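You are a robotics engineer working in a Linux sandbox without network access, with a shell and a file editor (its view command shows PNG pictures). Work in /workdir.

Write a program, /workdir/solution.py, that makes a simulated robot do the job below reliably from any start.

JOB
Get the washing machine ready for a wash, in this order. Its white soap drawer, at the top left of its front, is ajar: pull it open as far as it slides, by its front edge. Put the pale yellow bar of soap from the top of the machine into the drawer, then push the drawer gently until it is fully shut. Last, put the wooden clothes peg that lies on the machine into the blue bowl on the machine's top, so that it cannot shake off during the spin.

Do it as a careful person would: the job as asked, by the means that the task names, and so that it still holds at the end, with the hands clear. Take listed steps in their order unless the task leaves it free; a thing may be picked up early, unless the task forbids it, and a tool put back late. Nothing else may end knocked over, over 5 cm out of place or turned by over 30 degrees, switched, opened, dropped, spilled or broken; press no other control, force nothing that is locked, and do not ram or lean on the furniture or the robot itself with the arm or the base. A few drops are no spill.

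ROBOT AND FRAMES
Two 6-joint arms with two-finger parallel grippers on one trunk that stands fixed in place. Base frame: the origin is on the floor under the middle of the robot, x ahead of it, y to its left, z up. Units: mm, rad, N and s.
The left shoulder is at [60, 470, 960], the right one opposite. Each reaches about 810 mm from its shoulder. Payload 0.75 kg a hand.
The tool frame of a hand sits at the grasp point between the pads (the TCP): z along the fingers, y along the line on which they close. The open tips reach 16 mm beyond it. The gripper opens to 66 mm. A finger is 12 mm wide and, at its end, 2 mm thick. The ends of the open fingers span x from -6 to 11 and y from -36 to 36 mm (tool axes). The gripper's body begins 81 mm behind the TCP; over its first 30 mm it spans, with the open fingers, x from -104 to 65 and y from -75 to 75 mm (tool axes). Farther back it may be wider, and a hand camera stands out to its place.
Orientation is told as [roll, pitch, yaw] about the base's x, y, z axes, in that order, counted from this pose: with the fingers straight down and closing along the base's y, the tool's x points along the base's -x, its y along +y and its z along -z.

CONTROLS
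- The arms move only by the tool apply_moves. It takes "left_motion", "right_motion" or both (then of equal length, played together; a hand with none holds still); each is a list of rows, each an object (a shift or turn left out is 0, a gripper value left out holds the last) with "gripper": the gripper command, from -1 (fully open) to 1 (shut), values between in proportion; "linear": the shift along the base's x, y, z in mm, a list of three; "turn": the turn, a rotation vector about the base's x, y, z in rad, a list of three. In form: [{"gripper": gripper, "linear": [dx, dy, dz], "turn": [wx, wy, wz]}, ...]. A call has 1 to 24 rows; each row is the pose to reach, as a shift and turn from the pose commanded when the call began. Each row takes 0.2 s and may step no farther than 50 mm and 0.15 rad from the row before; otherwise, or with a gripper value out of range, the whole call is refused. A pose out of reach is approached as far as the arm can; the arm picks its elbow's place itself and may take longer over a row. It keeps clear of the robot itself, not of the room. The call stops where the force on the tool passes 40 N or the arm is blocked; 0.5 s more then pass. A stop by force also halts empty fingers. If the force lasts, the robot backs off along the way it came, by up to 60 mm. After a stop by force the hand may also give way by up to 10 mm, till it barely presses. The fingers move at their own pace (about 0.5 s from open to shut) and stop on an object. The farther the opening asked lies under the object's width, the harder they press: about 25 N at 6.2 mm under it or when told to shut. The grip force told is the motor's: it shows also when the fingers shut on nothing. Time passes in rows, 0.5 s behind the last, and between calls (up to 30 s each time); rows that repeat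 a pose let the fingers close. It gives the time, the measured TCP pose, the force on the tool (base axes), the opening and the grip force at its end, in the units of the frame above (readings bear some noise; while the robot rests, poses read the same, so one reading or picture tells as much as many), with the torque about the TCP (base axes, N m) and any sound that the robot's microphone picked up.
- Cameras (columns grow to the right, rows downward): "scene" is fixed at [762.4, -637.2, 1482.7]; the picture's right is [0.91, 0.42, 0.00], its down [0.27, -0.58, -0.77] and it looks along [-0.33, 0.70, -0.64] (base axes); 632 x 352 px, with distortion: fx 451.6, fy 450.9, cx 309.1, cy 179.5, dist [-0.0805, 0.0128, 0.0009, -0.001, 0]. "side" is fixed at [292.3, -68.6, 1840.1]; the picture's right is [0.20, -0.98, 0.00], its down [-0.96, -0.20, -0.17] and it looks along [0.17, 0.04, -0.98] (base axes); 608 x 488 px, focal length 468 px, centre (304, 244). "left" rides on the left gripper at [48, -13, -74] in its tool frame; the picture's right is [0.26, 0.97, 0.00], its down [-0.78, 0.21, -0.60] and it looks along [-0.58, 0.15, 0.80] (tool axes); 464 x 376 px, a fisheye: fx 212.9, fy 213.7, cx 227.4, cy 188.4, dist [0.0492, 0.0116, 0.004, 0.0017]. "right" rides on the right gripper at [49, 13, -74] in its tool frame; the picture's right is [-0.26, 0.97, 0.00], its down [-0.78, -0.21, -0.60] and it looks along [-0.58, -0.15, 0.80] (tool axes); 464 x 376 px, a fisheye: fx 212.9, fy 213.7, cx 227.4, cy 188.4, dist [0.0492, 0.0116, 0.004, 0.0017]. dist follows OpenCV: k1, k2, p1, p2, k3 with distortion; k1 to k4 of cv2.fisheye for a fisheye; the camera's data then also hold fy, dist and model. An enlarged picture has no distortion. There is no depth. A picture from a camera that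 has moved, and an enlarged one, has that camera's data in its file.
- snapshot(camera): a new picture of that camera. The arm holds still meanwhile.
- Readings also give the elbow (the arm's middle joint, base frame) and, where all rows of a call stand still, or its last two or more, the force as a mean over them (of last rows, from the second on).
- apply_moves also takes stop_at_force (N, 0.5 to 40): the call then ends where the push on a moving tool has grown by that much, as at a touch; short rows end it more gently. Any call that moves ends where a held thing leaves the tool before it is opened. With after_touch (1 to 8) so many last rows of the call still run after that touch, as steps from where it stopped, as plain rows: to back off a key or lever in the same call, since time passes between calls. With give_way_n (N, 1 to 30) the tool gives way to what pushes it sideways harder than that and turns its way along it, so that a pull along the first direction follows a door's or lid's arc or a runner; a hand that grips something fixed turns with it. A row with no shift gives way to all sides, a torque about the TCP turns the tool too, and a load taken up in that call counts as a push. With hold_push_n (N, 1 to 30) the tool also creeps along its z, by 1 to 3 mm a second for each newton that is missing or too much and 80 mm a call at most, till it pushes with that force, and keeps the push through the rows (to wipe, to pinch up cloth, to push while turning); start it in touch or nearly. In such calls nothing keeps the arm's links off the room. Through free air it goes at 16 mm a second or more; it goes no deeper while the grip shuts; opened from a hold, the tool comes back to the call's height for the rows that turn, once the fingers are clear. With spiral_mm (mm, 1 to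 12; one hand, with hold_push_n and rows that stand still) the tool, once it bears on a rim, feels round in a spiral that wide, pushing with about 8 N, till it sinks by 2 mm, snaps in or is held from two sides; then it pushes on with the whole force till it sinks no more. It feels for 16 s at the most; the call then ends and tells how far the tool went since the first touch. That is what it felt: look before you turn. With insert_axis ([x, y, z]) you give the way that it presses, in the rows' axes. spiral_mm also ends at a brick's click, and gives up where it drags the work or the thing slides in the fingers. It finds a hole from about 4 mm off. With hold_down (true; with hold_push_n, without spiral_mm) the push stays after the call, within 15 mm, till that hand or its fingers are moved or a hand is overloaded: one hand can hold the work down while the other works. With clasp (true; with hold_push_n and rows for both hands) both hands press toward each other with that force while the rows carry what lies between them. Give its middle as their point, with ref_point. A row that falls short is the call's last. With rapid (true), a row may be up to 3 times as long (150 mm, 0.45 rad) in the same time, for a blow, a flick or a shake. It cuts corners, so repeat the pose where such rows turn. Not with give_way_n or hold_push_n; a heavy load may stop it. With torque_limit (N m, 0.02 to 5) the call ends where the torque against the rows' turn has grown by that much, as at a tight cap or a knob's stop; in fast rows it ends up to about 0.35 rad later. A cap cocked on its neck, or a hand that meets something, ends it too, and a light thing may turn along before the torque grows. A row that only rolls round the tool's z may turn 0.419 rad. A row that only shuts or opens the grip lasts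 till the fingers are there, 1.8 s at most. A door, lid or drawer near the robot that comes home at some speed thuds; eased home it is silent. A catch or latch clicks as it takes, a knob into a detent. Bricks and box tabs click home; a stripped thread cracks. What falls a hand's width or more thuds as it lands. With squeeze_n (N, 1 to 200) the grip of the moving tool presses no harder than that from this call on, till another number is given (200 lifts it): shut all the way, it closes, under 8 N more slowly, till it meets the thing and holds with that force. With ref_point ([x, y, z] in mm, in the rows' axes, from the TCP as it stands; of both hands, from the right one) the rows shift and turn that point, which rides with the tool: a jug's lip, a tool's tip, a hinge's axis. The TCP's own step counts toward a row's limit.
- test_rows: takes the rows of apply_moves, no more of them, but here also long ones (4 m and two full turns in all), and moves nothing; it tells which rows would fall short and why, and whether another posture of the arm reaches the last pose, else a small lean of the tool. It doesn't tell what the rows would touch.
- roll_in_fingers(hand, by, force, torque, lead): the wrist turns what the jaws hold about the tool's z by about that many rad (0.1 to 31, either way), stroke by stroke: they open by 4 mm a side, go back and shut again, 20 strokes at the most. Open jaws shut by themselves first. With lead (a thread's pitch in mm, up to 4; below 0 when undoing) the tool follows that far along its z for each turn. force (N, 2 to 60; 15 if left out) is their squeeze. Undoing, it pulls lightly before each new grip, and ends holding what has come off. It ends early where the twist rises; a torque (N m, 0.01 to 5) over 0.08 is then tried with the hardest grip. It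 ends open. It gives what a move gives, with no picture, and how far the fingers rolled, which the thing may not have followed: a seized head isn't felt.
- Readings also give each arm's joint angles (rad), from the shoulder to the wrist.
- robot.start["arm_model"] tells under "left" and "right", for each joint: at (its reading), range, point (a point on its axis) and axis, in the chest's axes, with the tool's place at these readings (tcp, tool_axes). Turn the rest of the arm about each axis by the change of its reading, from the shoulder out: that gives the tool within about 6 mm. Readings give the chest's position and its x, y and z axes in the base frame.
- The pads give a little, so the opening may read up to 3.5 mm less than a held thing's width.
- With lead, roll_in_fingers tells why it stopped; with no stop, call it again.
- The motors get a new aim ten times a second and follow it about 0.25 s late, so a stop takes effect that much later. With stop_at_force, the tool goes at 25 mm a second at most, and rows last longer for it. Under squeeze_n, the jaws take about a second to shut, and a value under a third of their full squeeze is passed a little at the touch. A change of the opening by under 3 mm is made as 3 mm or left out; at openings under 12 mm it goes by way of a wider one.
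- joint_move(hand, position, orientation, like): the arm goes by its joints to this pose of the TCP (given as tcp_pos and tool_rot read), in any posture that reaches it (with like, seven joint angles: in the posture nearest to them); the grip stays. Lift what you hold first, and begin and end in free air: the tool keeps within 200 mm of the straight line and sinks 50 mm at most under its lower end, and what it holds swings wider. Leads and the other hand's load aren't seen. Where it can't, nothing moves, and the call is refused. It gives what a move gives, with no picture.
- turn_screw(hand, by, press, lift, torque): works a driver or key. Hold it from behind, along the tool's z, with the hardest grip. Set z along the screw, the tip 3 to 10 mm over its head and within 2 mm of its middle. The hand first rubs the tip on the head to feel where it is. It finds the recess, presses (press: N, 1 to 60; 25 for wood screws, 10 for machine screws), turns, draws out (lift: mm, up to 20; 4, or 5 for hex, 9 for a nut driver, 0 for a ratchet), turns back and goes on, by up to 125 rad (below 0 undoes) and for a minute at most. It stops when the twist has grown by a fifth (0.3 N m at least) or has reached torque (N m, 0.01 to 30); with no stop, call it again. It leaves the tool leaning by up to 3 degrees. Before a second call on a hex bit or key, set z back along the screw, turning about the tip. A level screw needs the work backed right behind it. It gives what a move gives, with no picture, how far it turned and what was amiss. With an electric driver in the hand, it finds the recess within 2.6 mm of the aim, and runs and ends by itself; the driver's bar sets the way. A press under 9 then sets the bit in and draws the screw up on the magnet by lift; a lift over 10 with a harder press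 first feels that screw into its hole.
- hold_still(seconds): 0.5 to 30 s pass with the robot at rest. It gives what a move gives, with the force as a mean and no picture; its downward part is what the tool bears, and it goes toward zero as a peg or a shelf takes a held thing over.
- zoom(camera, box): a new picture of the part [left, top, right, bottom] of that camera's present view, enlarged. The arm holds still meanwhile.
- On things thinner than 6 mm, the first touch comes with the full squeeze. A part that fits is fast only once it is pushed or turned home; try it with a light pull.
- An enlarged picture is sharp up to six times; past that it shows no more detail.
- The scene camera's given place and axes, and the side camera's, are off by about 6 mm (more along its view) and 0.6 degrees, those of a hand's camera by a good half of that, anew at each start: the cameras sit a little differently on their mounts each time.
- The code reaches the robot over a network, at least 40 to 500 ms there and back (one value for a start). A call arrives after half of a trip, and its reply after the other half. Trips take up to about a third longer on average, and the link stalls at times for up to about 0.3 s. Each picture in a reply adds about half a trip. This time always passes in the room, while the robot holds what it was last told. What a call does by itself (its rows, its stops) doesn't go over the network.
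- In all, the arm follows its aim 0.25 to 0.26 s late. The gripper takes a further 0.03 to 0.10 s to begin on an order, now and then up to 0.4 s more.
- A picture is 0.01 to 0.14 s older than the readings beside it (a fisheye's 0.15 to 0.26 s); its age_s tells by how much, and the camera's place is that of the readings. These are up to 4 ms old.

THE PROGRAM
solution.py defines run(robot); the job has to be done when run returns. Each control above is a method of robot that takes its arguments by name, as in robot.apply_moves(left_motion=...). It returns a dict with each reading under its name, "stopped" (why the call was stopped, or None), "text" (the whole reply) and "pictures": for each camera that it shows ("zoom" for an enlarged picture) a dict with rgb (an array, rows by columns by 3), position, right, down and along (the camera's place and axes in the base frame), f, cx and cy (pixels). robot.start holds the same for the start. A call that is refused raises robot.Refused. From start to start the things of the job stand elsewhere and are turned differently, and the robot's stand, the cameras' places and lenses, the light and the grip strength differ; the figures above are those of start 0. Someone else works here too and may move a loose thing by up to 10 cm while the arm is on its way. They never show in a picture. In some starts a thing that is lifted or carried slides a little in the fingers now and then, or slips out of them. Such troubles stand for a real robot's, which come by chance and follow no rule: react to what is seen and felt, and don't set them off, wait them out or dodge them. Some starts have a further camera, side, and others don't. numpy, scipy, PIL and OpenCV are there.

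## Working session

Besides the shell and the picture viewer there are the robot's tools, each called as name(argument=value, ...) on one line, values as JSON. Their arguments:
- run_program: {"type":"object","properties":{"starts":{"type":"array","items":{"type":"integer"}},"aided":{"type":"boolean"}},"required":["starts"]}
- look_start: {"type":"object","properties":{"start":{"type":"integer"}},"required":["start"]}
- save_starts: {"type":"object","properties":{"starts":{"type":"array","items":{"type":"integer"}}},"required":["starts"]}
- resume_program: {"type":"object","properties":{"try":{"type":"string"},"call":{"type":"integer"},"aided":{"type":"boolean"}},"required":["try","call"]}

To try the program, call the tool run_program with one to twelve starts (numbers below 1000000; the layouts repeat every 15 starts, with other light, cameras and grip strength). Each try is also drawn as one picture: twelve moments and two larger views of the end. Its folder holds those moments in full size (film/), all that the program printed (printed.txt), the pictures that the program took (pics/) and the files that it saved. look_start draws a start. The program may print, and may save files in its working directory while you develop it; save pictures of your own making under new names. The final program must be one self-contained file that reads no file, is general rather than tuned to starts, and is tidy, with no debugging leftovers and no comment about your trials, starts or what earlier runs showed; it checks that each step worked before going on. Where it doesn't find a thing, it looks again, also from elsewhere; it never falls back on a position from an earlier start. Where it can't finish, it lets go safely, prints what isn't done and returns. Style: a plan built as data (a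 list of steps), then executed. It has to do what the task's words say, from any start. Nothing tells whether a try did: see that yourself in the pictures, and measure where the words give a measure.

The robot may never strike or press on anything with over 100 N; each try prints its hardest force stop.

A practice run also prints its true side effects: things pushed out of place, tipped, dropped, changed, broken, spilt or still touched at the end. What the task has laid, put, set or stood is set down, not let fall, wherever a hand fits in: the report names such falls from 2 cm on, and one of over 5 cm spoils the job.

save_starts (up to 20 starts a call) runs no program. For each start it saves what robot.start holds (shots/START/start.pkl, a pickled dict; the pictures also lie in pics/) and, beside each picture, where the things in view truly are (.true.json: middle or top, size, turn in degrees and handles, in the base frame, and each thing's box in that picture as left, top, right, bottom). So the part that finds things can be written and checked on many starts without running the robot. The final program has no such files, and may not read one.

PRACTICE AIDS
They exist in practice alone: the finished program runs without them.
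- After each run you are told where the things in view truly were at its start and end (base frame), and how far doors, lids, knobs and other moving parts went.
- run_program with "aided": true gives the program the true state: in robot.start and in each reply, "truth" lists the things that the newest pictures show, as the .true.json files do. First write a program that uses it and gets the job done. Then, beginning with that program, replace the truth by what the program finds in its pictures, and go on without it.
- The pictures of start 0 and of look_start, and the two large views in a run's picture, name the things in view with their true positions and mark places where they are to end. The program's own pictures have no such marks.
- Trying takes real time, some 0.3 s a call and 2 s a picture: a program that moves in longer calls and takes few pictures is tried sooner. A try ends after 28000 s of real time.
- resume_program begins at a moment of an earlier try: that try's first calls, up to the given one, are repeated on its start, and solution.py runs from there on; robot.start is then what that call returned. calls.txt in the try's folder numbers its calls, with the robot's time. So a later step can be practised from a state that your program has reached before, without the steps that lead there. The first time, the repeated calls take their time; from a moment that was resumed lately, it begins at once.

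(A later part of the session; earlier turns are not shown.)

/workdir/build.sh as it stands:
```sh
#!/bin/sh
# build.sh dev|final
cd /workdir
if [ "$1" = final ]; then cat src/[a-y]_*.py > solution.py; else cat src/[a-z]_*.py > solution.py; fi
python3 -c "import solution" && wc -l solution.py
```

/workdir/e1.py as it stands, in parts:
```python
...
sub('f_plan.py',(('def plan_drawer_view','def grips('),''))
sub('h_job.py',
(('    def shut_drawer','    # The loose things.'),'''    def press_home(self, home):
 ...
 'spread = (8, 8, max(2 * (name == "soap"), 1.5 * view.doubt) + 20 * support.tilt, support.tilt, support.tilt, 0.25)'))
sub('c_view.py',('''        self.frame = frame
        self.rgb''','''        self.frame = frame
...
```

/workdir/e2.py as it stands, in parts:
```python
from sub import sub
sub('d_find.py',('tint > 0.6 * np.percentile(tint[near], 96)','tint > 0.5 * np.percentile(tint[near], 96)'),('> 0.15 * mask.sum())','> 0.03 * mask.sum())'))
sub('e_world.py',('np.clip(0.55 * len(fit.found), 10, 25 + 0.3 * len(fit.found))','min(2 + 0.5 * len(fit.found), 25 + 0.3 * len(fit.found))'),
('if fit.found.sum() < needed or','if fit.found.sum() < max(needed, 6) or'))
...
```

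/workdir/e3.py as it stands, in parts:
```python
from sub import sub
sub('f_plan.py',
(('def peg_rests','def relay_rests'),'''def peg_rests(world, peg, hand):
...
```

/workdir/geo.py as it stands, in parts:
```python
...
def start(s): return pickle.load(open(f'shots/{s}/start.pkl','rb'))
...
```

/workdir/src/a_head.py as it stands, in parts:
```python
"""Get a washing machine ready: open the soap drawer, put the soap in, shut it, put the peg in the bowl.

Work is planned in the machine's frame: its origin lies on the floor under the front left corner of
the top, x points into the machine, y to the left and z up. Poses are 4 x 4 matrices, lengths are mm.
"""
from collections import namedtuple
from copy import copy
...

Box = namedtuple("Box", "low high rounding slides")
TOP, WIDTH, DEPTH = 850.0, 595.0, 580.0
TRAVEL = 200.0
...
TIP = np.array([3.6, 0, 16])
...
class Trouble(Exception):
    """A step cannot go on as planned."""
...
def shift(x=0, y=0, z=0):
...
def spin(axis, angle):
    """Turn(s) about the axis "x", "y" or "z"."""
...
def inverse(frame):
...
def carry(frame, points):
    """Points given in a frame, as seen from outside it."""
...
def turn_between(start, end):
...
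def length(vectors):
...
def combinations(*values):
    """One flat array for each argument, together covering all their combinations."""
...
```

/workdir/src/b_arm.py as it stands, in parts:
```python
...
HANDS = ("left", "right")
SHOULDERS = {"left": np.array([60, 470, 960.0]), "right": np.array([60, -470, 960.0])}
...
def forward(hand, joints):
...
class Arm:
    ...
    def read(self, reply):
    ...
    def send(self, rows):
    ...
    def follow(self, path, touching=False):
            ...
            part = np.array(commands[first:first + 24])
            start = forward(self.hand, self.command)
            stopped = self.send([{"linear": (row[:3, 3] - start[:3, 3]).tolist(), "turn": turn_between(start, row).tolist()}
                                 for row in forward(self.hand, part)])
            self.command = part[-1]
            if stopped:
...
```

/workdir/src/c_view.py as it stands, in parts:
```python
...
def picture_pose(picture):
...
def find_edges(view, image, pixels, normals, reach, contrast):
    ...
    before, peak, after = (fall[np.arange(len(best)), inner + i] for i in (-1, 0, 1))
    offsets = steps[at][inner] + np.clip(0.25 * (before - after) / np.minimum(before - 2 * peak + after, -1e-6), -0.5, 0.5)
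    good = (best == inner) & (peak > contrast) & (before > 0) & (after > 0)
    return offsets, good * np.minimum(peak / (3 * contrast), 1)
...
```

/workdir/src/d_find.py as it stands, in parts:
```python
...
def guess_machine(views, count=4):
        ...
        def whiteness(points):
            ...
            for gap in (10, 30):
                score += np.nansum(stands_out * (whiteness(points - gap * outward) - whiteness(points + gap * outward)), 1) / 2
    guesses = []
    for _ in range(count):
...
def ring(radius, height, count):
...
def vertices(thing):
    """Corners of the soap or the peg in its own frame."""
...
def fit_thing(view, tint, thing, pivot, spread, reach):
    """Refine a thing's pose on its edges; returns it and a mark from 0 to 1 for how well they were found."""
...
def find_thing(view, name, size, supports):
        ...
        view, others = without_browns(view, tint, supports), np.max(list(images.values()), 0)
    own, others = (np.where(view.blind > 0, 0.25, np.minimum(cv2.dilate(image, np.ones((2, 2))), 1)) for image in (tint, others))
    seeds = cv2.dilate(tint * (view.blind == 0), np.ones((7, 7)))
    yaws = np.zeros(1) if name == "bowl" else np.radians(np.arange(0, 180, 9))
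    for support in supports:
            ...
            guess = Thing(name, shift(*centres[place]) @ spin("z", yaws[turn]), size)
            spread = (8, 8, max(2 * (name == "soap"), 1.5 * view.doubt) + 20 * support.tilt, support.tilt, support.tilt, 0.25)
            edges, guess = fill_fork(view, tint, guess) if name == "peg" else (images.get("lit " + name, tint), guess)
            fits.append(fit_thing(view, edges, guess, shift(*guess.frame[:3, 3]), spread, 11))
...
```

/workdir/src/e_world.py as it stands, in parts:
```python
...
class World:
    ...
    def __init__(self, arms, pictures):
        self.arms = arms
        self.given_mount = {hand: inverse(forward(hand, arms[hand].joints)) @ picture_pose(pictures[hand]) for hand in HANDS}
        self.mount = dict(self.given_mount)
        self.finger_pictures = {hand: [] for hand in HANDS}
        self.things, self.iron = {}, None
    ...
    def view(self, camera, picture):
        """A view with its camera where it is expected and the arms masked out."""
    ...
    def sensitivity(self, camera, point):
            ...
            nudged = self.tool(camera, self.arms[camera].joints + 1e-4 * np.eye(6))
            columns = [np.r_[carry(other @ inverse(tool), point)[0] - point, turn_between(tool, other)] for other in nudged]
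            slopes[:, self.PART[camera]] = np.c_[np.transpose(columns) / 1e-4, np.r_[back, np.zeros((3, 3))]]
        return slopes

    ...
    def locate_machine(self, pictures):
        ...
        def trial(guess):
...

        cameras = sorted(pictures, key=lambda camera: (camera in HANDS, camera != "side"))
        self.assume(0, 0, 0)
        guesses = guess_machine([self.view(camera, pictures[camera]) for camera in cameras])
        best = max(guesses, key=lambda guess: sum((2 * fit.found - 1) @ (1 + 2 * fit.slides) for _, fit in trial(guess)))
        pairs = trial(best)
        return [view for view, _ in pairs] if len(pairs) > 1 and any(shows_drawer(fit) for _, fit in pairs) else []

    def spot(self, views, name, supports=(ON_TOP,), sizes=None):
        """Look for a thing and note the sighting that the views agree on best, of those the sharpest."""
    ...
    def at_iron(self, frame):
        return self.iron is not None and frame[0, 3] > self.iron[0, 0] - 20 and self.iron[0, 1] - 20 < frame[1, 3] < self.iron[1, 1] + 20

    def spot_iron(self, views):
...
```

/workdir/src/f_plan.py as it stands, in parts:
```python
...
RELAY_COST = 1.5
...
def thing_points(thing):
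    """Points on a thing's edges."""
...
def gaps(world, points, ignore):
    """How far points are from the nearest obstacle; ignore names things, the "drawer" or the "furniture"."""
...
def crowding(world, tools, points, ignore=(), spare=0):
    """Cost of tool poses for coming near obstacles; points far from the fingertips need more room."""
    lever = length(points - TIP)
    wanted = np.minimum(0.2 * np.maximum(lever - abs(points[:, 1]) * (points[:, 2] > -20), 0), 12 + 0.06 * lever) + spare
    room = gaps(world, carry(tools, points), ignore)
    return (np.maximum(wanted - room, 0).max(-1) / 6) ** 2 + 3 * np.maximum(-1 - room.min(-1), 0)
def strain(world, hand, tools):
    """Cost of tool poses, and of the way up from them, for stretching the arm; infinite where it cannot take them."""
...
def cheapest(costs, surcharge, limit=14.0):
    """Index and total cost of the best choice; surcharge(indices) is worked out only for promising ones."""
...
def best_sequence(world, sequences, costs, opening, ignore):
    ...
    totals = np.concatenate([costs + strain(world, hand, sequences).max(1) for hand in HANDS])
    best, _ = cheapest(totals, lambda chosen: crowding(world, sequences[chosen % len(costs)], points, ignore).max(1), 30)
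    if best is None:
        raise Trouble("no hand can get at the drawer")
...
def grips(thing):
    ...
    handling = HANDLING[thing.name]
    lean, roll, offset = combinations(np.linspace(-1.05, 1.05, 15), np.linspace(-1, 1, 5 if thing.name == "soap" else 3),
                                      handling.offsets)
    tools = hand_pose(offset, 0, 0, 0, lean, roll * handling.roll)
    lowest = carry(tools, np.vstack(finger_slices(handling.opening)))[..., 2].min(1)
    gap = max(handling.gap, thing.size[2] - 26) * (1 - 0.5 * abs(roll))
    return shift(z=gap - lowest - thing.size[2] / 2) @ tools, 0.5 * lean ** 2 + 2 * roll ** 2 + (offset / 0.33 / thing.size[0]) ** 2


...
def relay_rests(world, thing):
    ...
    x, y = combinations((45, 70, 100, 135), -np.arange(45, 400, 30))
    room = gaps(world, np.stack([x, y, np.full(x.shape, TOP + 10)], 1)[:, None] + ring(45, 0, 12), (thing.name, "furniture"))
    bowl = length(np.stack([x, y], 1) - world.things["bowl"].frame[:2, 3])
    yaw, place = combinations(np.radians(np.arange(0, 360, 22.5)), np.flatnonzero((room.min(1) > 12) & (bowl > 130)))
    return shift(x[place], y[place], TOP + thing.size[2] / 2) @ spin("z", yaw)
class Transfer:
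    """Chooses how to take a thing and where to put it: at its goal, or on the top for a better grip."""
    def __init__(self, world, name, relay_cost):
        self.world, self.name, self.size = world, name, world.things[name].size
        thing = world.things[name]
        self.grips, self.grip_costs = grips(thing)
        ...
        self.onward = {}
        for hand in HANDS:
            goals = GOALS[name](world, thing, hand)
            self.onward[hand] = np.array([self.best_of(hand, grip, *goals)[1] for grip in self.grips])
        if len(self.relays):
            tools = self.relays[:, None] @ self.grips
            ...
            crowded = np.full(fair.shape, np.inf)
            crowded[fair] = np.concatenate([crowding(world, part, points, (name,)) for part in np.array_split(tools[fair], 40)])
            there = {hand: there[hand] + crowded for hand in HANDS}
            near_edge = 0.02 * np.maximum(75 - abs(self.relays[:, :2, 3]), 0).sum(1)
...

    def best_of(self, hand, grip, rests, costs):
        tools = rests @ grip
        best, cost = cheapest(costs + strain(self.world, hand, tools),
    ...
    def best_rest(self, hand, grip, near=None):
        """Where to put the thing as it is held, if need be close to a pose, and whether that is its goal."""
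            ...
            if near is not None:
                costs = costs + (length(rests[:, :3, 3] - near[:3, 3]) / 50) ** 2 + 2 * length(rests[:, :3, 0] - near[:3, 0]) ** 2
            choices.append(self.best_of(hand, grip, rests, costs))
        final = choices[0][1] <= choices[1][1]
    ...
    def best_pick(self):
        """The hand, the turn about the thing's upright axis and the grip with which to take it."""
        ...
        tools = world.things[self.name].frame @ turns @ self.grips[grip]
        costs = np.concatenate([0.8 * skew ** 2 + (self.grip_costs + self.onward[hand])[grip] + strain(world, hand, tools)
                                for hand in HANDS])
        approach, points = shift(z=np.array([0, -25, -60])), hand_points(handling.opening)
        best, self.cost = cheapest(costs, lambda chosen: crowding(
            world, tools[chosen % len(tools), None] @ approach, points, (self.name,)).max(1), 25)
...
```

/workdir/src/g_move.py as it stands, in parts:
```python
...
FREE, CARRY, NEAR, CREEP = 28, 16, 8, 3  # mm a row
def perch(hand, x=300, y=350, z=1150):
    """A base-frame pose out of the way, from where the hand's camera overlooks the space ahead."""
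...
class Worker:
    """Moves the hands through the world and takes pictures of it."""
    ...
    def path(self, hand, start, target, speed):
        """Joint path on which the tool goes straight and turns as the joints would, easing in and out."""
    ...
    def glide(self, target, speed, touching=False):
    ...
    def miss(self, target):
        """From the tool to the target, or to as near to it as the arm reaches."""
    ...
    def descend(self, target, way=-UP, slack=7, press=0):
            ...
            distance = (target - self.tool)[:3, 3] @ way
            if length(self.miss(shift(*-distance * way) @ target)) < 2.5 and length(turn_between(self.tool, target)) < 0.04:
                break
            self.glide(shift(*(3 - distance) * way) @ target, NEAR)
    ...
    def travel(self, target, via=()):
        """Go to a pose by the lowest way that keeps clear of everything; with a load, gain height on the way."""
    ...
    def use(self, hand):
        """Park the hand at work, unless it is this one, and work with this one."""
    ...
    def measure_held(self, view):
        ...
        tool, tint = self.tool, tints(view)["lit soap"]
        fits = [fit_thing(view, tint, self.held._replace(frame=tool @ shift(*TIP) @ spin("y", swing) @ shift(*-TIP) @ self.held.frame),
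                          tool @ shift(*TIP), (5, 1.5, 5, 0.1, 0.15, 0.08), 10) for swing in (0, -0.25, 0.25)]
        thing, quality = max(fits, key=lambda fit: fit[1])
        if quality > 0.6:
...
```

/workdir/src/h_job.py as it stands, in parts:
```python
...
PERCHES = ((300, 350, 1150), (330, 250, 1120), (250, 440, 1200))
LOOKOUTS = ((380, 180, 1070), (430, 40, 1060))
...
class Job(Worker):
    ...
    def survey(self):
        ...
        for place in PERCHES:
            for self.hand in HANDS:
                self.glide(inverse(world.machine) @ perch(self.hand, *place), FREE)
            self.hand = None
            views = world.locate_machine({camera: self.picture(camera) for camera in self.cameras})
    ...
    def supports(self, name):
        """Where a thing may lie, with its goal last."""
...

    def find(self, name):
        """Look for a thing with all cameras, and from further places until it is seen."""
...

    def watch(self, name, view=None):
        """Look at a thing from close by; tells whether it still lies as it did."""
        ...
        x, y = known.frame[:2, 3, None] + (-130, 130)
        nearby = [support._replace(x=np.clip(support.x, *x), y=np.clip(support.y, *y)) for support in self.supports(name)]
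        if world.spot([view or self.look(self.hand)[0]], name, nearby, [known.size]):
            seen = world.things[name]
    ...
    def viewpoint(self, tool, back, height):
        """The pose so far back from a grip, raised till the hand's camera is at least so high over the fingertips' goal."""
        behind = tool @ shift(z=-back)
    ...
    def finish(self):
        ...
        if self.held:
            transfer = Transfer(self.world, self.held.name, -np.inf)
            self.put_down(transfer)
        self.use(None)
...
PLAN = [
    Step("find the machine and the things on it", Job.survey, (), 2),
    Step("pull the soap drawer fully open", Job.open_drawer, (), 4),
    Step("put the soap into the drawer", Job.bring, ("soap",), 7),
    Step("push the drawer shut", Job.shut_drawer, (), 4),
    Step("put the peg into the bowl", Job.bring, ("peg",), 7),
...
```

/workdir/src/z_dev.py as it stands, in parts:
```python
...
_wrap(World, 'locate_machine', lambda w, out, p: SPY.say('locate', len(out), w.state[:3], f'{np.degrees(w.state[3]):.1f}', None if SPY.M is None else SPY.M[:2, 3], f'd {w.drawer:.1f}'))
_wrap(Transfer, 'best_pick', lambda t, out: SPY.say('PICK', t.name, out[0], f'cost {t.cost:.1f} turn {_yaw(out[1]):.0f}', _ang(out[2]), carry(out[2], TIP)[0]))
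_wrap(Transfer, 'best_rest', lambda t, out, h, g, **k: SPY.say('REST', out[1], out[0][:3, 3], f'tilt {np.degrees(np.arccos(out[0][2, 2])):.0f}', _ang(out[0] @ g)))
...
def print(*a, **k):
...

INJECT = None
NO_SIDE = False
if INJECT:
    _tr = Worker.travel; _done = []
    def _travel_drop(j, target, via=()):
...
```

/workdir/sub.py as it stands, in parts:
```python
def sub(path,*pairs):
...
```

```bash
cd /workdir; cat t13.py; echo ------; cat t22.py; echo -----; cat tp.py | head -60; cat sub.py
```

```text
exec(open('t3.py').read().split("if __name__")[0])
for s in map(int,sys.argv[1:]):
    w=true_world(s); w.drawer=0; del w.things['soap']; print(s,chain(w,'peg'),flush=True)
------
exec(open('tp.py').read())
seen=set();tot=set()
for f in sorted(glob.glob('runs/*/log.pkl')):
    run=f.split('/')[1]; s=int(run.split('start')[1])
    if run[:3] in('024','025','026') and 0: continue
    try: L=pickle.load(open(f,'rb'))
    except Exception: continue
    if not L or not isinstance(L,list) or 'truth' not in L[0] or L[0].get('M') is None: continue
    tot.add(s)
    for n in NAMES:
        prev=None;touched=False
        for e in L:
            if NAMES[n] not in e['truth']: continue
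            T=true_pose(e['truth'],n,e['M']); p=T[:3,3]
            if e['held'] and e['held'][0]==n: prev=None; continue
            if prev is not None and length(p-prev[0])>25 and abs(p[2]-prev[0][2])<3 and p[2]>800 and (s,n) not in seen:
                seen.add((s,n)); print(run,'L',s%15,n,e['n'],prev[0][:2],'->',p[:2],f'{length(p-prev[0]):.0f} dyaw {yaw_of(T)-prev[1]:.0f}', 'bowl',true_pose(e['truth'],'bowl',e['M'])[:2,3])
            prev=(p,yaw_of(T))
print(len(tot))
-----
# offline helpers
import pickle,json,glob,time,sys
exec(''.join(open(f).read() for f in sorted(glob.glob('/workdir/src/[a-y]_*.py'))))
from mont import montage
import geo,trk
np.set_printoptions(suppress=True,precision=1,linewidth=220)
def MF(s): return pose(*trk.MF(s))
def reading(st,h): return pose(Rotation.from_euler('xyz',st[h+'_tool_rot']).as_matrix(),st[h+'_tcp_pos'])@DOWN
def draw(view,P,col,im=None,z=2):
    if im is None:
        im=cv2.resize(np.ascontiguousarray(view.rgb.astype(np.uint8)[:,:,::-1]),None,fx=z,fy=z,interpolation=cv2.INTER_CUBIC); im[cv2.resize(view.blind,None,fx=z,fy=z)>0]//=2
    for p in view.project(P): cv2.circle(im,(int(np.clip((p[0]+.5)*z,-99,9999)),int(np.clip((p[1]+.5)*z,-99,9999))),2,col,-1)
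    return im
NAMES={'soap':'home-made soap bar','peg':'clothes peg','bowl':'bowl'}
def true_pose(th,n,M):
    t=th[NAMES[n]]; return inverse(M)@shift(*t['centre'])@spin('z',np.radians(t['yaw']))
class Fake:
    def __init__(s,st): s.start=st
def world_from(st):
    r=Fake(st); arms={h:Arm(r,h) for h in HANDS}; return World(arms,st['pictures'])
def yaw_of(T): return np.degrees(np.arctan2(T[1,0],T[0,0]))
def terr(thing,T):
    return np.r_[thing.frame[:2,3]-T[:2,3],(yaw_of(thing.frame)-yaw_of(T)+90)%180-90 if thing.name!='bowl' else 0]
class FA:
    def __init__(s,j,o): s.joints,s.opening=j,o
def logged(e):
    import copy as cp
    w=World.__new__(World); w.__dict__.update(cp.deepcopy(e['world'])); w.arms={h:FA(*a) for h,a in e['arms'].items()}
    w.things={k:Thing(*v) for k,v in e['things'].items()}; w.finger_pictures={h:[] for h in HANDS}
    return w
def load(run): return pickle.load(open((glob.glob(f'/workdir/runs/{run}/log.pkl')+glob.glob(f'/workdir/runs/{run}*/log.pkl'))[0],'rb'))
def show(run,ns,out='view/a.png',cols=3,z=2):
    ims=[];lab=[]
    for e in load(run):
        if e['n'] not in ns: continue
        w=logged(e); v=w.view(e['camera'],e['picture'])
        if e['held']: 
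            t=Thing(*e['held']); v.blind|=v.cover(carry(w.tool(e['hand'])@t.frame,thing_points(t)),8)
        f=w.register(e['camera'],v,6)
        P,T,O,S=machine_outline(v.eye,w.drawer); im=draw(v,P,(0,0,255),z=z)
        ims.append(im); lab.append(f"{e['n']} "+(f'{f.found.sum()}/{len(f.found)}' if f else 'nofit'))
    montage(ims,cols,620,500,out,lab)
def prep(e):
    w=logged(e); v=w.view(e['camera'],e['picture'])
    b=v.blind.copy()
    if e['held'] and e['camera']==e['hand']:
        t=Thing(*e['held']); v.blind|=v.cover(carry(w.tool(e['hand'])@t.frame,thing_points(t)),8)
    f=w.register(e['camera'],v,2); v.blind=b
    return w,v,f
def crop_thing(e,name,half=110,z=2):
    w,v,f=prep(e); T=true_pose(e['truth'],name,e['M']); u=v.project(T[:3,3][None])[0].astype(int)
    t=np.clip(tints(v)[name]*170,0,255).astype(np.uint8)
    a=np.ascontiguousarray(v.rgb.astype(np.uint8)[:,:,::-1]); b=cv2.cvtColor(t,cv2.COLOR_GRAY2BGR); b[v.blind>0,0]=120
    u=np.clip(u,0,[v.rgb.shape[1],v.rgb.shape[0]])
    cut=lambda im: np.pad(im,((half,half),(half,half),(0,0)))[u[1]:u[1]+2*half,u[0]:u[0]+2*half]
    return np.vstack([cut(a),cut(b)])
def sub(path,*pairs):
    s=open('/workdir/src/'+path).read()
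    for a,b in pairs:
        if isinstance(a,tuple): a=s[s.index(a[0]):s.index(a[1],s.index(a[0]))]
        assert a in s,(path,a); s=s.replace(a,b)
    open('/workdir/src/'+path,'w').write(s)
```

```bash
cd /workdir; cat t3.py; timeout 500 python3 t22.py
```

```text
exec(open('tp.py').read())
def true_world(s):
    st=geo.start(s); M=MF(s); th=geo.truth(s); w=world_from(st); w.assume(M[0,3],M[1,3],np.radians(yaw_of(M)))
    for n in NAMES: 
        T=true_pose(th,n,M); w.things[n]=Thing(n,shift(z=TOP+SIZES[n][0][2]/2-T[2,3])@T,SIZES[n][0])
    w.iron=np.array([(300,-450),(420,-100.)])
    return w
def ang(G):
    R=(G@inverse(DOWN))[:3,:3]; y,l,r=Rotation.from_matrix(R).as_euler('ZYX'); return f'y{y:.2f} l{-l:.2f} r{r:.2f}'
def chain(w,n):
    o=''
    for k in range(4):
        t=time.time(); T=Transfer(w,n,RELAY_COST+.8*k)
        try: h,turn,G=T.best_pick()
        except Trouble as e: return o+str(e)
        tool=w.things[n].frame@turn@G
        rest,goal=T.best_rest(h,G)
        o+=f'\n      {n} {h} cost {T.cost:.1f} G {ang(G)} off {carry(G,TIP)[0]} skew {(yaw_of(turn)+90)%180-90:.0f} span {w.joints_for(h,tool)[1]:.0f}'
        if rest is None: return o+' NO REST'
        o+=f' -> {"goal" if goal else "relay"} {rest[:3,3]} tilt {np.degrees(np.arccos(rest[2,2])):.0f} tool {ang(rest@G)} span {w.joints_for(h,rest@G)[1]:.0f} crowd {crowding(w,rest@G,T.holding,(n,)):.1f} {time.time()-t:.0f}s'
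        g=gaps(w,carry(rest@G,T.holding),(n,)); lev=length(T.holding-TIP); want=np.minimum(0.2*np.maximum(lev-abs(T.holding[:,1])*(T.holding[:,2]>-20),0),12+.06*lev); k=(want-g).argmax()
        o+=f' worst {T.holding[k]} room {g[k]:.0f} at {carry(rest@G,T.holding[k])[0]}; min {g.min():.0f} {T.holding[g.argmin()]}'
        w.things[n]=w.things[n]._replace(frame=rest)
        if goal: return o
    return o
if __name__=='__main__':
  for s in range(int(sys.argv[1]),int(sys.argv[2])):
    w=true_world(s); h,S=plan_pull(w); o=f'{s} pull {h} y {carry(S[2],TIP)[0,1]:.0f} {ang(S[2])} span {w.joints_for(h,S)[1].round()} cr {crowding(w,S,hand_points(44),("drawer","furniture")).max():.1f}'
    w.drawer=200; o+=chain(w,'soap')
    h,S=plan_push(w); o+=f'\n   push {h} y {carry(S[2],TIP)[0,1]:.0f} {ang(S[1])} -> {ang(S[3])} span {w.joints_for(h,S)[1].round()} cr {crowding(w,S,hand_points(0),("drawer",))}'
    w.drawer=0; del w.things['soap']; o+=chain(w,'peg'); print(o,flush=True)
014_start1 L 1 peg 127 [105.7 -42.4] -> [ 54.8 -65.1] 56 dyaw 0 bowl [ 131.2 -288.5]
014_start3 L 3 soap 30 [113.  -80.5] -> [  91.  -144.5] 68 dyaw 1 bowl [ 151.  -479.5]
017_start4 L 4 peg 92 [  55.  -182.5] -> [  82.  -131.5] 58 dyaw -7 bowl [ 121.  -381.5]
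017_start8 L 8 soap 33 [  32.  -147.5] -> [  73.  -205.5] 71 dyaw -3 bowl [ 249.  -308.5]
018_start13 L 13 soap 31 [  74.  -235.5] -> [ 159.  -223.5] 86 dyaw 1 bowl [ 257.  -457.5]
018_start16 L 1 peg 102 [ 223.1 -107.5] -> [141.1 -70.7] 90 dyaw -13 bowl [ 131.2 -288.5]
021_start0 L 0 soap 31 [127.  -66.5] -> [  60.  -131.5] 93 dyaw -3 bowl [ 178.  -251.5]
021_start14 L 14 peg 75 [  93.7 -140.7] -> [  97.9 -195.9] 55 dyaw -5 bowl [ 151.7 -297.7]
022_start3 L 3 peg 77 [  42.  -247.5] -> [  45.  -309.5] 62 dyaw -4 bowl [ 151.  -479.5]
022_start5 L 5 soap 33 [ 163.  -218.5] -> [ 136.  -290.5] 77 dyaw 1 bowl [  92.  -431.5]
023_start46 L 1 soap 35 [ 163.7 -158.4] -> [ 126.9 -103.3] 66 dyaw 2 bowl [ 131.2 -288.5]
024_start51 L 6 soap 8 [ 35.  -94.5] -> [ 92.  -74.5] 60 dyaw -1 bowl [ 125.  -357.5]
025_start47 L 2 soap 30 [ 131.  -138.5] -> [  60.  -102.5] 80 dyaw 1 bowl [ 112.  -458.5]
028_start60 L 0 soap 31 [127.  -66.5] -> [ 106.  -164.5] 100 dyaw 0 bowl [ 178.  -251.5]
028_start61 L 1 soap 34 [ 163.7 -158.4] -> [ 145.3 -108.9] 53 dyaw 2 bowl [ 131.2 -288.5]
028_start68 L 8 soap 30 [  32.  -147.5] -> [ 105.  -208.5] 95 dyaw 0 bowl [ 249.  -308.5]
028_start74 L 14 soap 29 [213.9 -57.3] -> [123.4 -81.3] 94 dyaw 2 bowl [ 151.7 -297.7]
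029_start72 L 12 soap 36 [ 243.6 -132.2] -> [283.9 -58. ] 84 dyaw 0 bowl [ 122.7 -357.8]
029_start76 L 1 soap 33 [ 163.7 -158.4] -> [125.5 -67.9] 98 dyaw 5 bowl [ 131.2 -288.5]
029_start88 L 13 soap 30 [  74.  -235.5] -> [  91.  -311.5] 78 dyaw 0 bowl [ 257.  -457.5]
029_start89 L 14 soap 32 [213.9 -57.3] -> [144.6 -51.6] 70 dyaw 0 bowl [ 151.7 -297.7]
47
```

```bash
cd /workdir; cat > t26.py <<'E'
exec(open('t3.py').read().split("if __name__")[0])
name=sys.argv[1]; rng=np.random.default_rng(int(sys.argv[2]))
for s in range(15):
    for k in range(5):
        w=true_world(s); w.drawer=200*(name=='soap'); w.iron=None
        if name=='peg': del w.things['soap']
        t=w.things[name]
        for _ in range(200):
            a=rng.uniform(0,6.3); r=rng.uniform(50,100); F=shift(r*np.cos(a),r*np.sin(a))@t.frame
            P=carry(F,vertices(t))
            if P[:,0].min()>5 and P[:,1].max()<-5 and P[:,0].max()<300 and gaps(w,carry(F,thing_points(t)),(name,'furniture')).min()>12: break
        else: continue
        w.things[name]=t._replace(frame=F)
        o='';ok=False
        for j in range(5):
            T=Transfer(w,name,RELAY_COST+.8*j)
            try: h,turn,G=T.best_pick(); rest,goal=T.best_rest(h,G)
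            except Trouble as e: o+=' '+str(e); break
            o+=f' {h[0]}{T.cost:.0f}'; w.things[name]=t._replace(frame=rest)
            if goal: ok=True; o+=f' z{rest[2,3]:.0f}'; break
        print('OK ' if ok else 'BAD',s,F[:2,3].round(),round(yaw_of(F)),o,flush=True)
E
(OMP_NUM_THREADS=1 timeout 560 python3 t26.py soap 1 > o1.txt 2>&1 &) ; OMP_NUM_THREADS=1 timeout 560 python3 t26.py peg 1 > o2.txt 2>&1; sleep 5; wc -l o1.txt o2.txt; grep -v ^OK o1.txt o2.txt
```

```text
  75 o1.txt
  73 o2.txt
 148 total
o1.txt:BAD 5 [ 227. -168.] 7  no hand can take the soap where it lies
o1.txt:BAD 7 [ 247. -151.] -44  no hand can take the soap where it lies
o1.txt:BAD 7 [ 240. -152.] -44  no hand can take the soap where it lies
```

```bash
cd /workdir; cat > t27.py <<'E'
exec(open('t3.py').read().split("if __name__")[0])
import re,subprocess
def reach(s,p):
    q=carry(MF(s),(*p,867))[0]; return min(length(q-SHOULDERS[h]) for h in HANDS)
for s in range(15):
    w=true_world(s); print(s,MF(s)[:2,3],{n:round(reach(s,w.things[n].frame[:2,3])) for n in NAMES})
for s,p in ((5,(227,-168)),(7,(247,-151)),(7,(240,-152))): print('bad',s,round(reach(s,p)))
obs=[(1,(105.7,-42.4),(54.8,-65.1)),(3,(113,-80.5),(91,-144.5)),(4,(55,-182.5),(82,-131.5)),(8,(32,-147.5),(73,-205.5)),(13,(74,-235.5),(159,-223.5)),(1,(223,-107),(141,-70)),(0,(127,-66.5),(60,-131.5)),(14,(93.7,-140.7),(97.9,-195.9)),(3,(42,-247.5),(45,-309.5)),(5,(163,-218.5),(136,-290.5)),(1,(163.7,-158.4),(126.9,-103.3)),(6,(35,-94.5),(92,-74.5)),(2,(131,-138.5),(60,-102.5)),(0,(127,-66.5),(106,-164.5)),(8,(32,-147.5),(105,-208.5)),(12,(243.6,-132),(283.9,-58)),(13,(74,-235.5),(91,-311.5))]
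print([(round(reach(s,a)),round(reach(s,b))) for s,a,b in obs])
E
python3 t27.py; awk '{print}' o1.txt | awk '{n=0; for(i=1;i<=NF;i++) if($i ~ /^[lr][0-9]+$/ && substr($i,2)+0>10) n=1; if(n) print}'; awk '{n=0; for(i=1;i<=NF;i++) if($i ~ /^[lr][0-9]+$/ && substr($i,2)+0>15) n=1; if(n) print}' o2.txt
```

```text
0 [516.  167.5] {'soap': 696, 'peg': 646, 'bowl': 748}
1 [352.2  94.3] {'soap': 646, 'peg': 610, 'bowl': 749}
2 [466.  217.5] {'soap': 671, 'peg': 667, 'bowl': 574}
3 [466.  167.5] {'soap': 652, 'peg': 601, 'bowl': 586}
4 [466.  267.5] {'soap': 689, 'peg': 608, 'bowl': 643}
5 [466.  167.5] {'soap': 713, 'peg': 617, 'bowl': 547}
6 [466.  217.5] {'soap': 569, 'peg': 651, 'bowl': 632}
7 [466.  167.5] {'soap': 735, 'peg': 608, 'bowl': 604}
8 [466.  167.5] {'soap': 635, 'peg': 568, 'bowl': 739}
9 [466.  117.5] {'soap': 602, 'peg': 612, 'bowl': 548}
10 [466.  167.5] {'soap': 653, 'peg': 553, 'bowl': 550}
11 [516.  167.5] {'soap': 679, 'peg': 654, 'bowl': 640}
12 [352.2  94.3] {'soap': 639, 'peg': 658, 'bowl': 753}
13 [466.  217.5] {'soap': 666, 'peg': 593, 'bowl': 708}
14 [352.2 165.3] {'soap': 530, 'peg': 577, 'bowl': 740}
bad 5 794
bad 7 800
bad 7 795
[(525, 545), (652, 675), (608, 599), (635, 652), (666, 737), (609, 556), (696, 681), (577, 631), (601, 565), (713, 650), (646, 587), (569, 603), (671, 593), (696, 737), (635, 674), (639, 583), (666, 630)]
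OK  0 [211. -86.] -54  l15 l2 z762
OK  7 [ 218. -147.] -44  l13 l1 z762
OK  11 [ 130. -219.] -54  l25 l2 z762
```

```bash
cd /workdir; cat runs/029*/dev.txt runs/028*/dev.txt | grep -o "'heard': .*" | sort | uniq -c | sort -rn | head; grep -c "" /dev/null; grep -H "thud" runs/02[89]*/dev.txt | cut -c1-200 | head -20
cat src/[a-y]_*.py > /tmp/f.py; python3 - <<'E'
import re,ast
s=open('/tmp/f.py').read(); t=ast.parse(s)
names=set()
for n in ast.walk(t):
    if isinstance(n,(ast.FunctionDef,ast.ClassDef)): names.add(n.name)
    if isinstance(n,ast.Name): names.add(n.id)
    if isinstance(n,ast.Attribute): names.add(n.attr)
    if isinstance(n,ast.arg): names.add(n.arg)
print([n for n in names if len(re.findall(r'\b'+n+r'\b',s))==1 and not hasattr(__import__('numpy'),n) and not hasattr(__import__('cv2'),n)])
L=s.split('\n'); print(len(L),[sum(len(l)>k for l in L) for k in (100,110,120,125,130)])
for i,l in enumerate(L):
    if len(l)>120: print(i+1,len(l),l.strip()[:70])
E
```

```text
     22 'heard': 'click'}
      1 'heard': 'thud'}
0
runs/028_start72/dev.txt:[122 t250] STOP stopped in row 6 (right hand): the held thing left the tool; the commanded pose is now the measured one ['heard: thud'] {'heard': 'thud'}
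['svd', 'apply_moves', 'setdefault', 'as_rotvec', 'tuple', 'snapshot', 'super', 'set', 'enumerate', 'sorted', 'index', 'from_euler', 'from_matrix', 'from_rotvec', 'str', 'dict']
1562 [140, 68, 22, 8, 3]
198 124 stopped = self.send([{"linear": (row[:3, 3] - start[:3, 3]).tolist(), 
320 123 offsets = steps[at][inner] + np.clip(0.25 * (before - after) / np.mini
473 127 score += np.nansum(stands_out * (whiteness(points - gap * outward) - w
614 129 own, others = (np.where(view.blind > 0, 0.25, np.minimum(cv2.dilate(im
633 126 spread = (8, 8, max(2 * (name == "soap"), 1.5 * view.doubt) + 20 * sup
674 125 self.given_mount = {hand: inverse(forward(hand, arms[hand].joints)) @ 
736 124 columns = [np.r_[carry(other @ inverse(tool), point)[0] - point, turn_
801 121 best = max(guesses, key=lambda guess: sum((2 * fit.found - 1) @ (1 + 2
822 137 return self.iron is not None and frame[0, 3] > self.iron[0, 0] - 20 an
925 121 wanted = np.minimum(0.2 * np.maximum(lever - abs(points[:, 1]) * (poin
958 121 best, _ = cheapest(totals, lambda chosen: crowding(world, sequences[ch
990 121 lean, roll, offset = combinations(np.linspace(-1.05, 1.05, 15), np.lin
995 132 return shift(z=gap - lowest - thing.size[2] / 2) @ tools, 0.5 * lean *
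1029 125 room = gaps(world, np.stack([x, y, np.full(x.shape, TOP + 10)], 1)[:, 
1054 128 crowded[fair] = np.concatenate([crowding(world, part, points, (name,))
1075 130 costs = costs + (length(rests[:, :3, 3] - near[:3, 3]) / 50) ** 2 + 2 
1089 122 costs = np.concatenate([0.8 * skew ** 2 + (self.grip_costs + self.onwa
1176 124 if length(self.miss(shift(*-distance * way) @ target)) < 2.5 and lengt
1246 135 fits = [fit_thing(view, tint, self.held._replace(frame=tool @ shift(*T
1392 121 for hand, place in [(None, None)] + [pair for pair in lookouts if pair
1407 122 nearby = [support._replace(x=np.clip(support.x, *x), y=np.clip(support
1421 124 """The pose so far back from a grip, raised till the hand's camera is <stdin>:9: FutureWarning: In the future `np.str` will be defined as the corresponding NumPy scalar.
```

```bash
cd /workdir; cp -r src /tmp/src_before_tidy; cat > /tmp/tidy.py <<'E'
import sys; sys.path.insert(0,'/workdir')
from sub import sub
sub('a_head.py',
('''"""Get a washing machine ready: open the soap drawer, put the soap in, shut it, put the peg in the bowl.

Work is planned''','''"""Get a washing machine ready: open the soap drawer, put the soap in, shut it, put the peg in the bowl.

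The steps are listed in PLAN, at the end of this file. Every position comes from the cameras: outlines of
the machine and the things are fitted to the pictures, which also corrects the arms' readings.

Work is planned'''),
('''Box = namedtuple("Box", "low high rounding slides")
''','''# Parts of the machine with the drawer shut; those that slide belong to the drawer.
Box = namedtuple("Box", "low high rounding slides")
'''))
sub('b_arm.py',
('''            start = forward(self.hand, self.command)
            stopped = self.send([{"linear": (row[:3, 3] - start[:3, 3]).tolist(), "turn": turn_between(start, row).tolist()}
                                 for row in forward(self.hand, part)])
''','''            start = forward(self.hand, self.command)
            stopped = self.send([{"linear": (row - start)[:3, 3].tolist(), "turn": turn_between(start, row).tolist()}
                                 for row in forward(self.hand, part)])
'''))
sub('c_view.py',
('''    offsets = steps[at][inner] + np.clip(0.25 * (before - after) / np.minimum(before - 2 * peak + after, -1e-6), -0.5, 0.5)
''','''    curvature = np.minimum(before - 2 * peak + after, -1e-6)
    offsets = steps[at][inner] + np.clip(0.25 * (before - after) / curvature, -0.5, 0.5)
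'''))
sub('d_find.py',
('''                score += np.nansum(stands_out * (whiteness(points - gap * outward) - whiteness(points + gap * outward)), 1) / 2
''','''                contrast = whiteness(points - gap * outward) - whiteness(points + gap * outward)
                score += np.nansum(stands_out * contrast, 1) / 2
'''),
('''    own, others = (np.where(view.blind > 0, 0.25, np.minimum(cv2.dilate(image, np.ones((2, 2))), 1)) for image in (tint, others))
''','''    own, others = (np.where(view.blind > 0, 0.25, np.minimum(cv2.dilate(image, np.ones((2, 2))), 1))
                   for image in (tint, others))
'''),
('''            spread = (8, 8, max(2 * (name == "soap"), 1.5 * view.doubt) + 20 * support.tilt, support.tilt, support.tilt, 0.25)
''','''            height_spread = max(2 * (name == "soap"), 1.5 * view.doubt) + 20 * support.tilt
            spread = (8, 8, height_spread, support.tilt, support.tilt, 0.25)
'''))
sub('e_world.py',
('''        self.given_mount = {hand: inverse(forward(hand, arms[hand].joints)) @ picture_pose(pictures[hand]) for hand in HANDS}
''','''        self.given_mount = {hand: inverse(forward(hand, arms[hand].joints)) @ picture_pose(pictures[hand])
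                            for hand in HANDS}
'''),
('''            columns = [np.r_[carry(other @ inverse(tool), point)[0] - point, turn_between(tool, other)] for other in nudged]
''','''            columns = [np.r_[carry(other @ inverse(tool), point)[0] - point, turn_between(tool, other)]
                       for other in nudged]
'''),
('''        cameras = sorted(pictures, key''','''        def merit(guess):
            return sum((2 * fit.found - 1) @ (1 + 2 * fit.slides) for _, fit in trial(guess))

        cameras = sorted(pictures, key'''),
('''        best = max(guesses, key=lambda guess: sum((2 * fit.found - 1) @ (1 + 2 * fit.slides) for _, fit in trial(guess)))
        pairs = trial(best)
''','''        pairs = trial(max(guesses, key=merit))
'''),
('''        return self.iron is not None and frame[0, 3] > self.iron[0, 0] - 20 and self.iron[0, 1] - 20 < frame[1, 3] < self.iron[1, 1] + 20
''','''        if self.iron is None:
            return False
        (front, right), (_, left) = self.iron
        return frame[0, 3] > front - 20 and right - 20 < frame[1, 3] < left + 20
'''))
sub('f_plan.py',
('''    wanted = np.minimum(0.2 * np.maximum(lever - abs(points[:, 1]) * (points[:, 2] > -20), 0), 12 + 0.06 * lever) + spare
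''','''    behind_tips = np.maximum(lever - abs(points[:, 1]) * (points[:, 2] > -20), 0)
    wanted = np.minimum(0.2 * behind_tips, 12 + 0.06 * lever) + spare
'''),
('''    best, _ = cheapest(totals, lambda chosen: crowding(world, sequences[chosen % len(costs)], points, ignore).max(1), 30)
''','''    best, _ = cheapest(totals, lambda chosen: crowding(
        world, sequences[chosen % len(costs)], points, ignore).max(1), 30)
'''),
('''    lean, roll, offset = combinations(np.linspace(-1.05, 1.05, 15), np.linspace(-1, 1, 5 if thing.name == "soap" else 3),
                                      handling.offsets)
''','''    rolls = np.linspace(-1, 1, 5 if thing.name == "soap" else 3)
    lean, roll, offset = combinations(np.linspace(-1.05, 1.05, 15), rolls, handling.offsets)
'''),
('''    return shift(z=gap - lowest - thing.size[2] / 2) @ tools, 0.5 * lean ** 2 + 2 * roll ** 2 + (offset / 0.33 / thing.size[0]) ** 2
''','''    costs = 0.5 * lean ** 2 + 2 * roll ** 2 + (offset / 0.33 / thing.size[0]) ** 2
    return shift(z=gap - lowest - thing.size[2] / 2) @ tools, costs
'''),
('''    room = gaps(world, np.stack([x, y, np.full(x.shape, TOP + 10)], 1)[:, None] + ring(45, 0, 12), (thing.name, "furniture"))
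    bowl = length(np.stack([x, y], 1) - world.things["bowl"].frame[:2, 3])
''','''    middles = np.stack([x, y, np.full(x.shape, TOP + 10)], 1)
    room = gaps(world, middles[:, None] + ring(45, 0, 12), (thing.name, "furniture"))
    bowl = length(middles[:, :2] - world.things["bowl"].frame[:2, 3])
'''),
('''            crowded[fair] = np.concatenate([crowding(world, part, points, (name,)) for part in np.array_split(tools[fair], 40)])
''','''            crowded[fair] = np.concatenate([crowding(world, part, points, (name,))
                                            for part in np.array_split(tools[fair], 40)])
'''),
('''                costs = costs + (length(rests[:, :3, 3] - near[:3, 3]) / 50) ** 2 + 2 * length(rests[:, :3, 0] - near[:3, 0]) ** 2
''','''                change = rests - near
                costs = costs + (length(change[:, :3, 3]) / 50) ** 2 + 2 * length(change[:, :3, 0]) ** 2
'''),
('''        costs = np.concatenate([0.8 * skew ** 2 + (self.grip_costs + self.onward[hand])[grip] + strain(world, hand, tools)
                                for hand in HANDS])
''','''        costs = np.concatenate([(self.grip_costs + self.onward[hand])[grip] + strain(world, hand, tools)
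                                + 0.8 * skew ** 2 for hand in HANDS])
'''),
('best, self.cost = cheapest(','best, _ = cheapest('),
('''        self.world, self.name, self.size = world, name, world.things[name].size
''','''        self.world, self.name = world, name
'''))
sub('g_move.py',
('''            if length(self.miss(shift(*-distance * way) @ target)) < 2.5 and length(turn_between(self.tool, target)) < 0.04:
''','''            aside = length(self.miss(shift(*-distance * way) @ target))
            if aside < 2.5 and length(turn_between(self.tool, target)) < 0.04:
'''),
('''        fits = [fit_thing(view, tint, self.held._replace(frame=tool @ shift(*TIP) @ spin("y", swing) @ shift(*-TIP) @ self.held.frame),
                          tool @ shift(*TIP), (5, 1.5, 5, 0.1, 0.15, 0.08), 10) for swing in (0, -0.25, 0.25)]
''','''        pivot, spread = tool @ shift(*TIP), (5, 1.5, 5, 0.1, 0.15, 0.08)
        frames = pivot @ spin("y", np.array([0, -0.25, 0.25])) @ shift(*-TIP) @ self.held.frame
        fits = [fit_thing(view, tint, self.held._replace(frame=frame), pivot, spread, 10) for frame in frames]
'''))
sub('h_job.py',
('''            for self.hand in HANDS:
                self.glide(inverse(world.machine) @ perch(self.hand, *place), FREE)
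''','''            for hand in HANDS:
                self.hand = hand
                self.glide(inverse(world.machine) @ perch(hand, *place), FREE)
'''),
(('    def find(self, name):','    def watch('),'''    def sight(self, name):
        """Look for a thing with all cameras as they stand."""
        views = [view for view, fit in map(self.look, self.cameras) if fit]
        return self.world.spot(views, name, self.supports(name))

    def find(self, name):
        """Look for a thing, from further places until it is seen."""
        if self.sight(name):
            return
        lookouts = [(self.hand, PERCHES[0])] if self.hand else []
        lookouts += [(hand, place) for place in LOOKOUTS for hand in ([self.hand] if self.held else HANDS)]
        for hand, place in lookouts:
            self.use(hand)
            self.travel(inverse(self.world.machine) @ perch(hand, *place))
            if self.sight(name):
                return
        raise Trouble(f"the {name} is not to be seen")

'''),
('''        nearby = [support._replace(x=np.clip(support.x, *x), y=np.clip(support.y, *y)) for support in self.supports(name)]
''','''        nearby = [place._replace(x=np.clip(place.x, *x), y=np.clip(place.y, *y)) for place in self.supports(name)]
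'''),
('''"""The pose so far back from a grip, raised till the hand's camera is at least so high over the fingertips' goal."""''',
 '''"""The pose so far back from a grip, raised till the hand's camera is so high over the fingertips' goal."""'''))
sub('z_dev.py',("f'cost {t.cost:.1f} turn","f'turn"))
E
python3 /tmp/tidy.py; grep -n "self.size\|transfer.size" src/*.py; ./build.sh final; awk 'length>120' solution.py; sed -i 's/{T.cost:.[01]f}//' t3.py t26.py; python3 t13.py 12 0 | cut -c1-200
```

```text
1589 solution.py
12 
      peg right cost  G y0.00 l1.05 r0.00 off [-25.    0.   -0.7] skew 11 span 511 -> goal [ 130.5 -359.6  879. ] tilt 14 tool y-0.22 l0.81 r0.00 span 581 crowd 3.2 7s worst [ 16.5 -28.5 -22.5] room -
0 
      peg right cost  G y0.00 l0.60 r0.00 off [ 0.   0.  -2.2] skew 0 span 558 -> relay [  45. -315.  855.] tilt 0 tool y-0.39 l0.60 r-0.00 span 542 crowd 0.0 5s worst [  8.5 -10.5  16. ] room 0 at [ 
      peg right cost  G y0.00 l1.05 r0.00 off [-25.    0.   -0.7] skew 0 span 506 -> goal [ 184.8 -247.3  879. ] tilt 14 tool y0.55 l0.81 r0.00 span 577 crowd 3.2 5s worst [ 16.5  28.5 -22.5] room -1 
```

```bash
cd /workdir; cat > /tmp/e.py <<'E'
import sys; sys.path.insert(0,'/workdir')
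from sub import sub
sub('f_plan.py',
('''    def best_of(self, hand, grip, rests, costs):
''','''    def give_up(self):
        """From now on, prefer any free place on the top to the goal."""
        self.relay_costs = np.full(len(self.relays), -10.0)

    def best_of(self, hand, grip, rests, costs):
'''))
sub('h_job.py',
('''            transfer = Transfer(self.world, self.held.name, -np.inf)
''','''            transfer = Transfer(self.world, self.held.name, RELAY_COST)
            transfer.give_up()
'''))
sub('z_dev.py',('INJECT = None','INJECT = "stuck"'),('if INJECT:\n','''if INJECT == 'stuck':
    _de = Worker.descend
    def _descend(j, target, *a, **k):
        if j.held and j.held.name == ('soap' if j.world.state[1] > 190 else 'peg'):
            p = (target @ j.held.frame)[:3, 3]
            if p[2] < 800 or length(p[:2] - j.world.things['bowl'].frame[:2, 3]) < 60: raise Trouble('injected')
        return _de(j, target, *a, **k)
    Worker.descend = _descend
elif INJECT:
'''))
E
python3 /tmp/e.py; ./build.sh dev
```

```text
1694 solution.py
```

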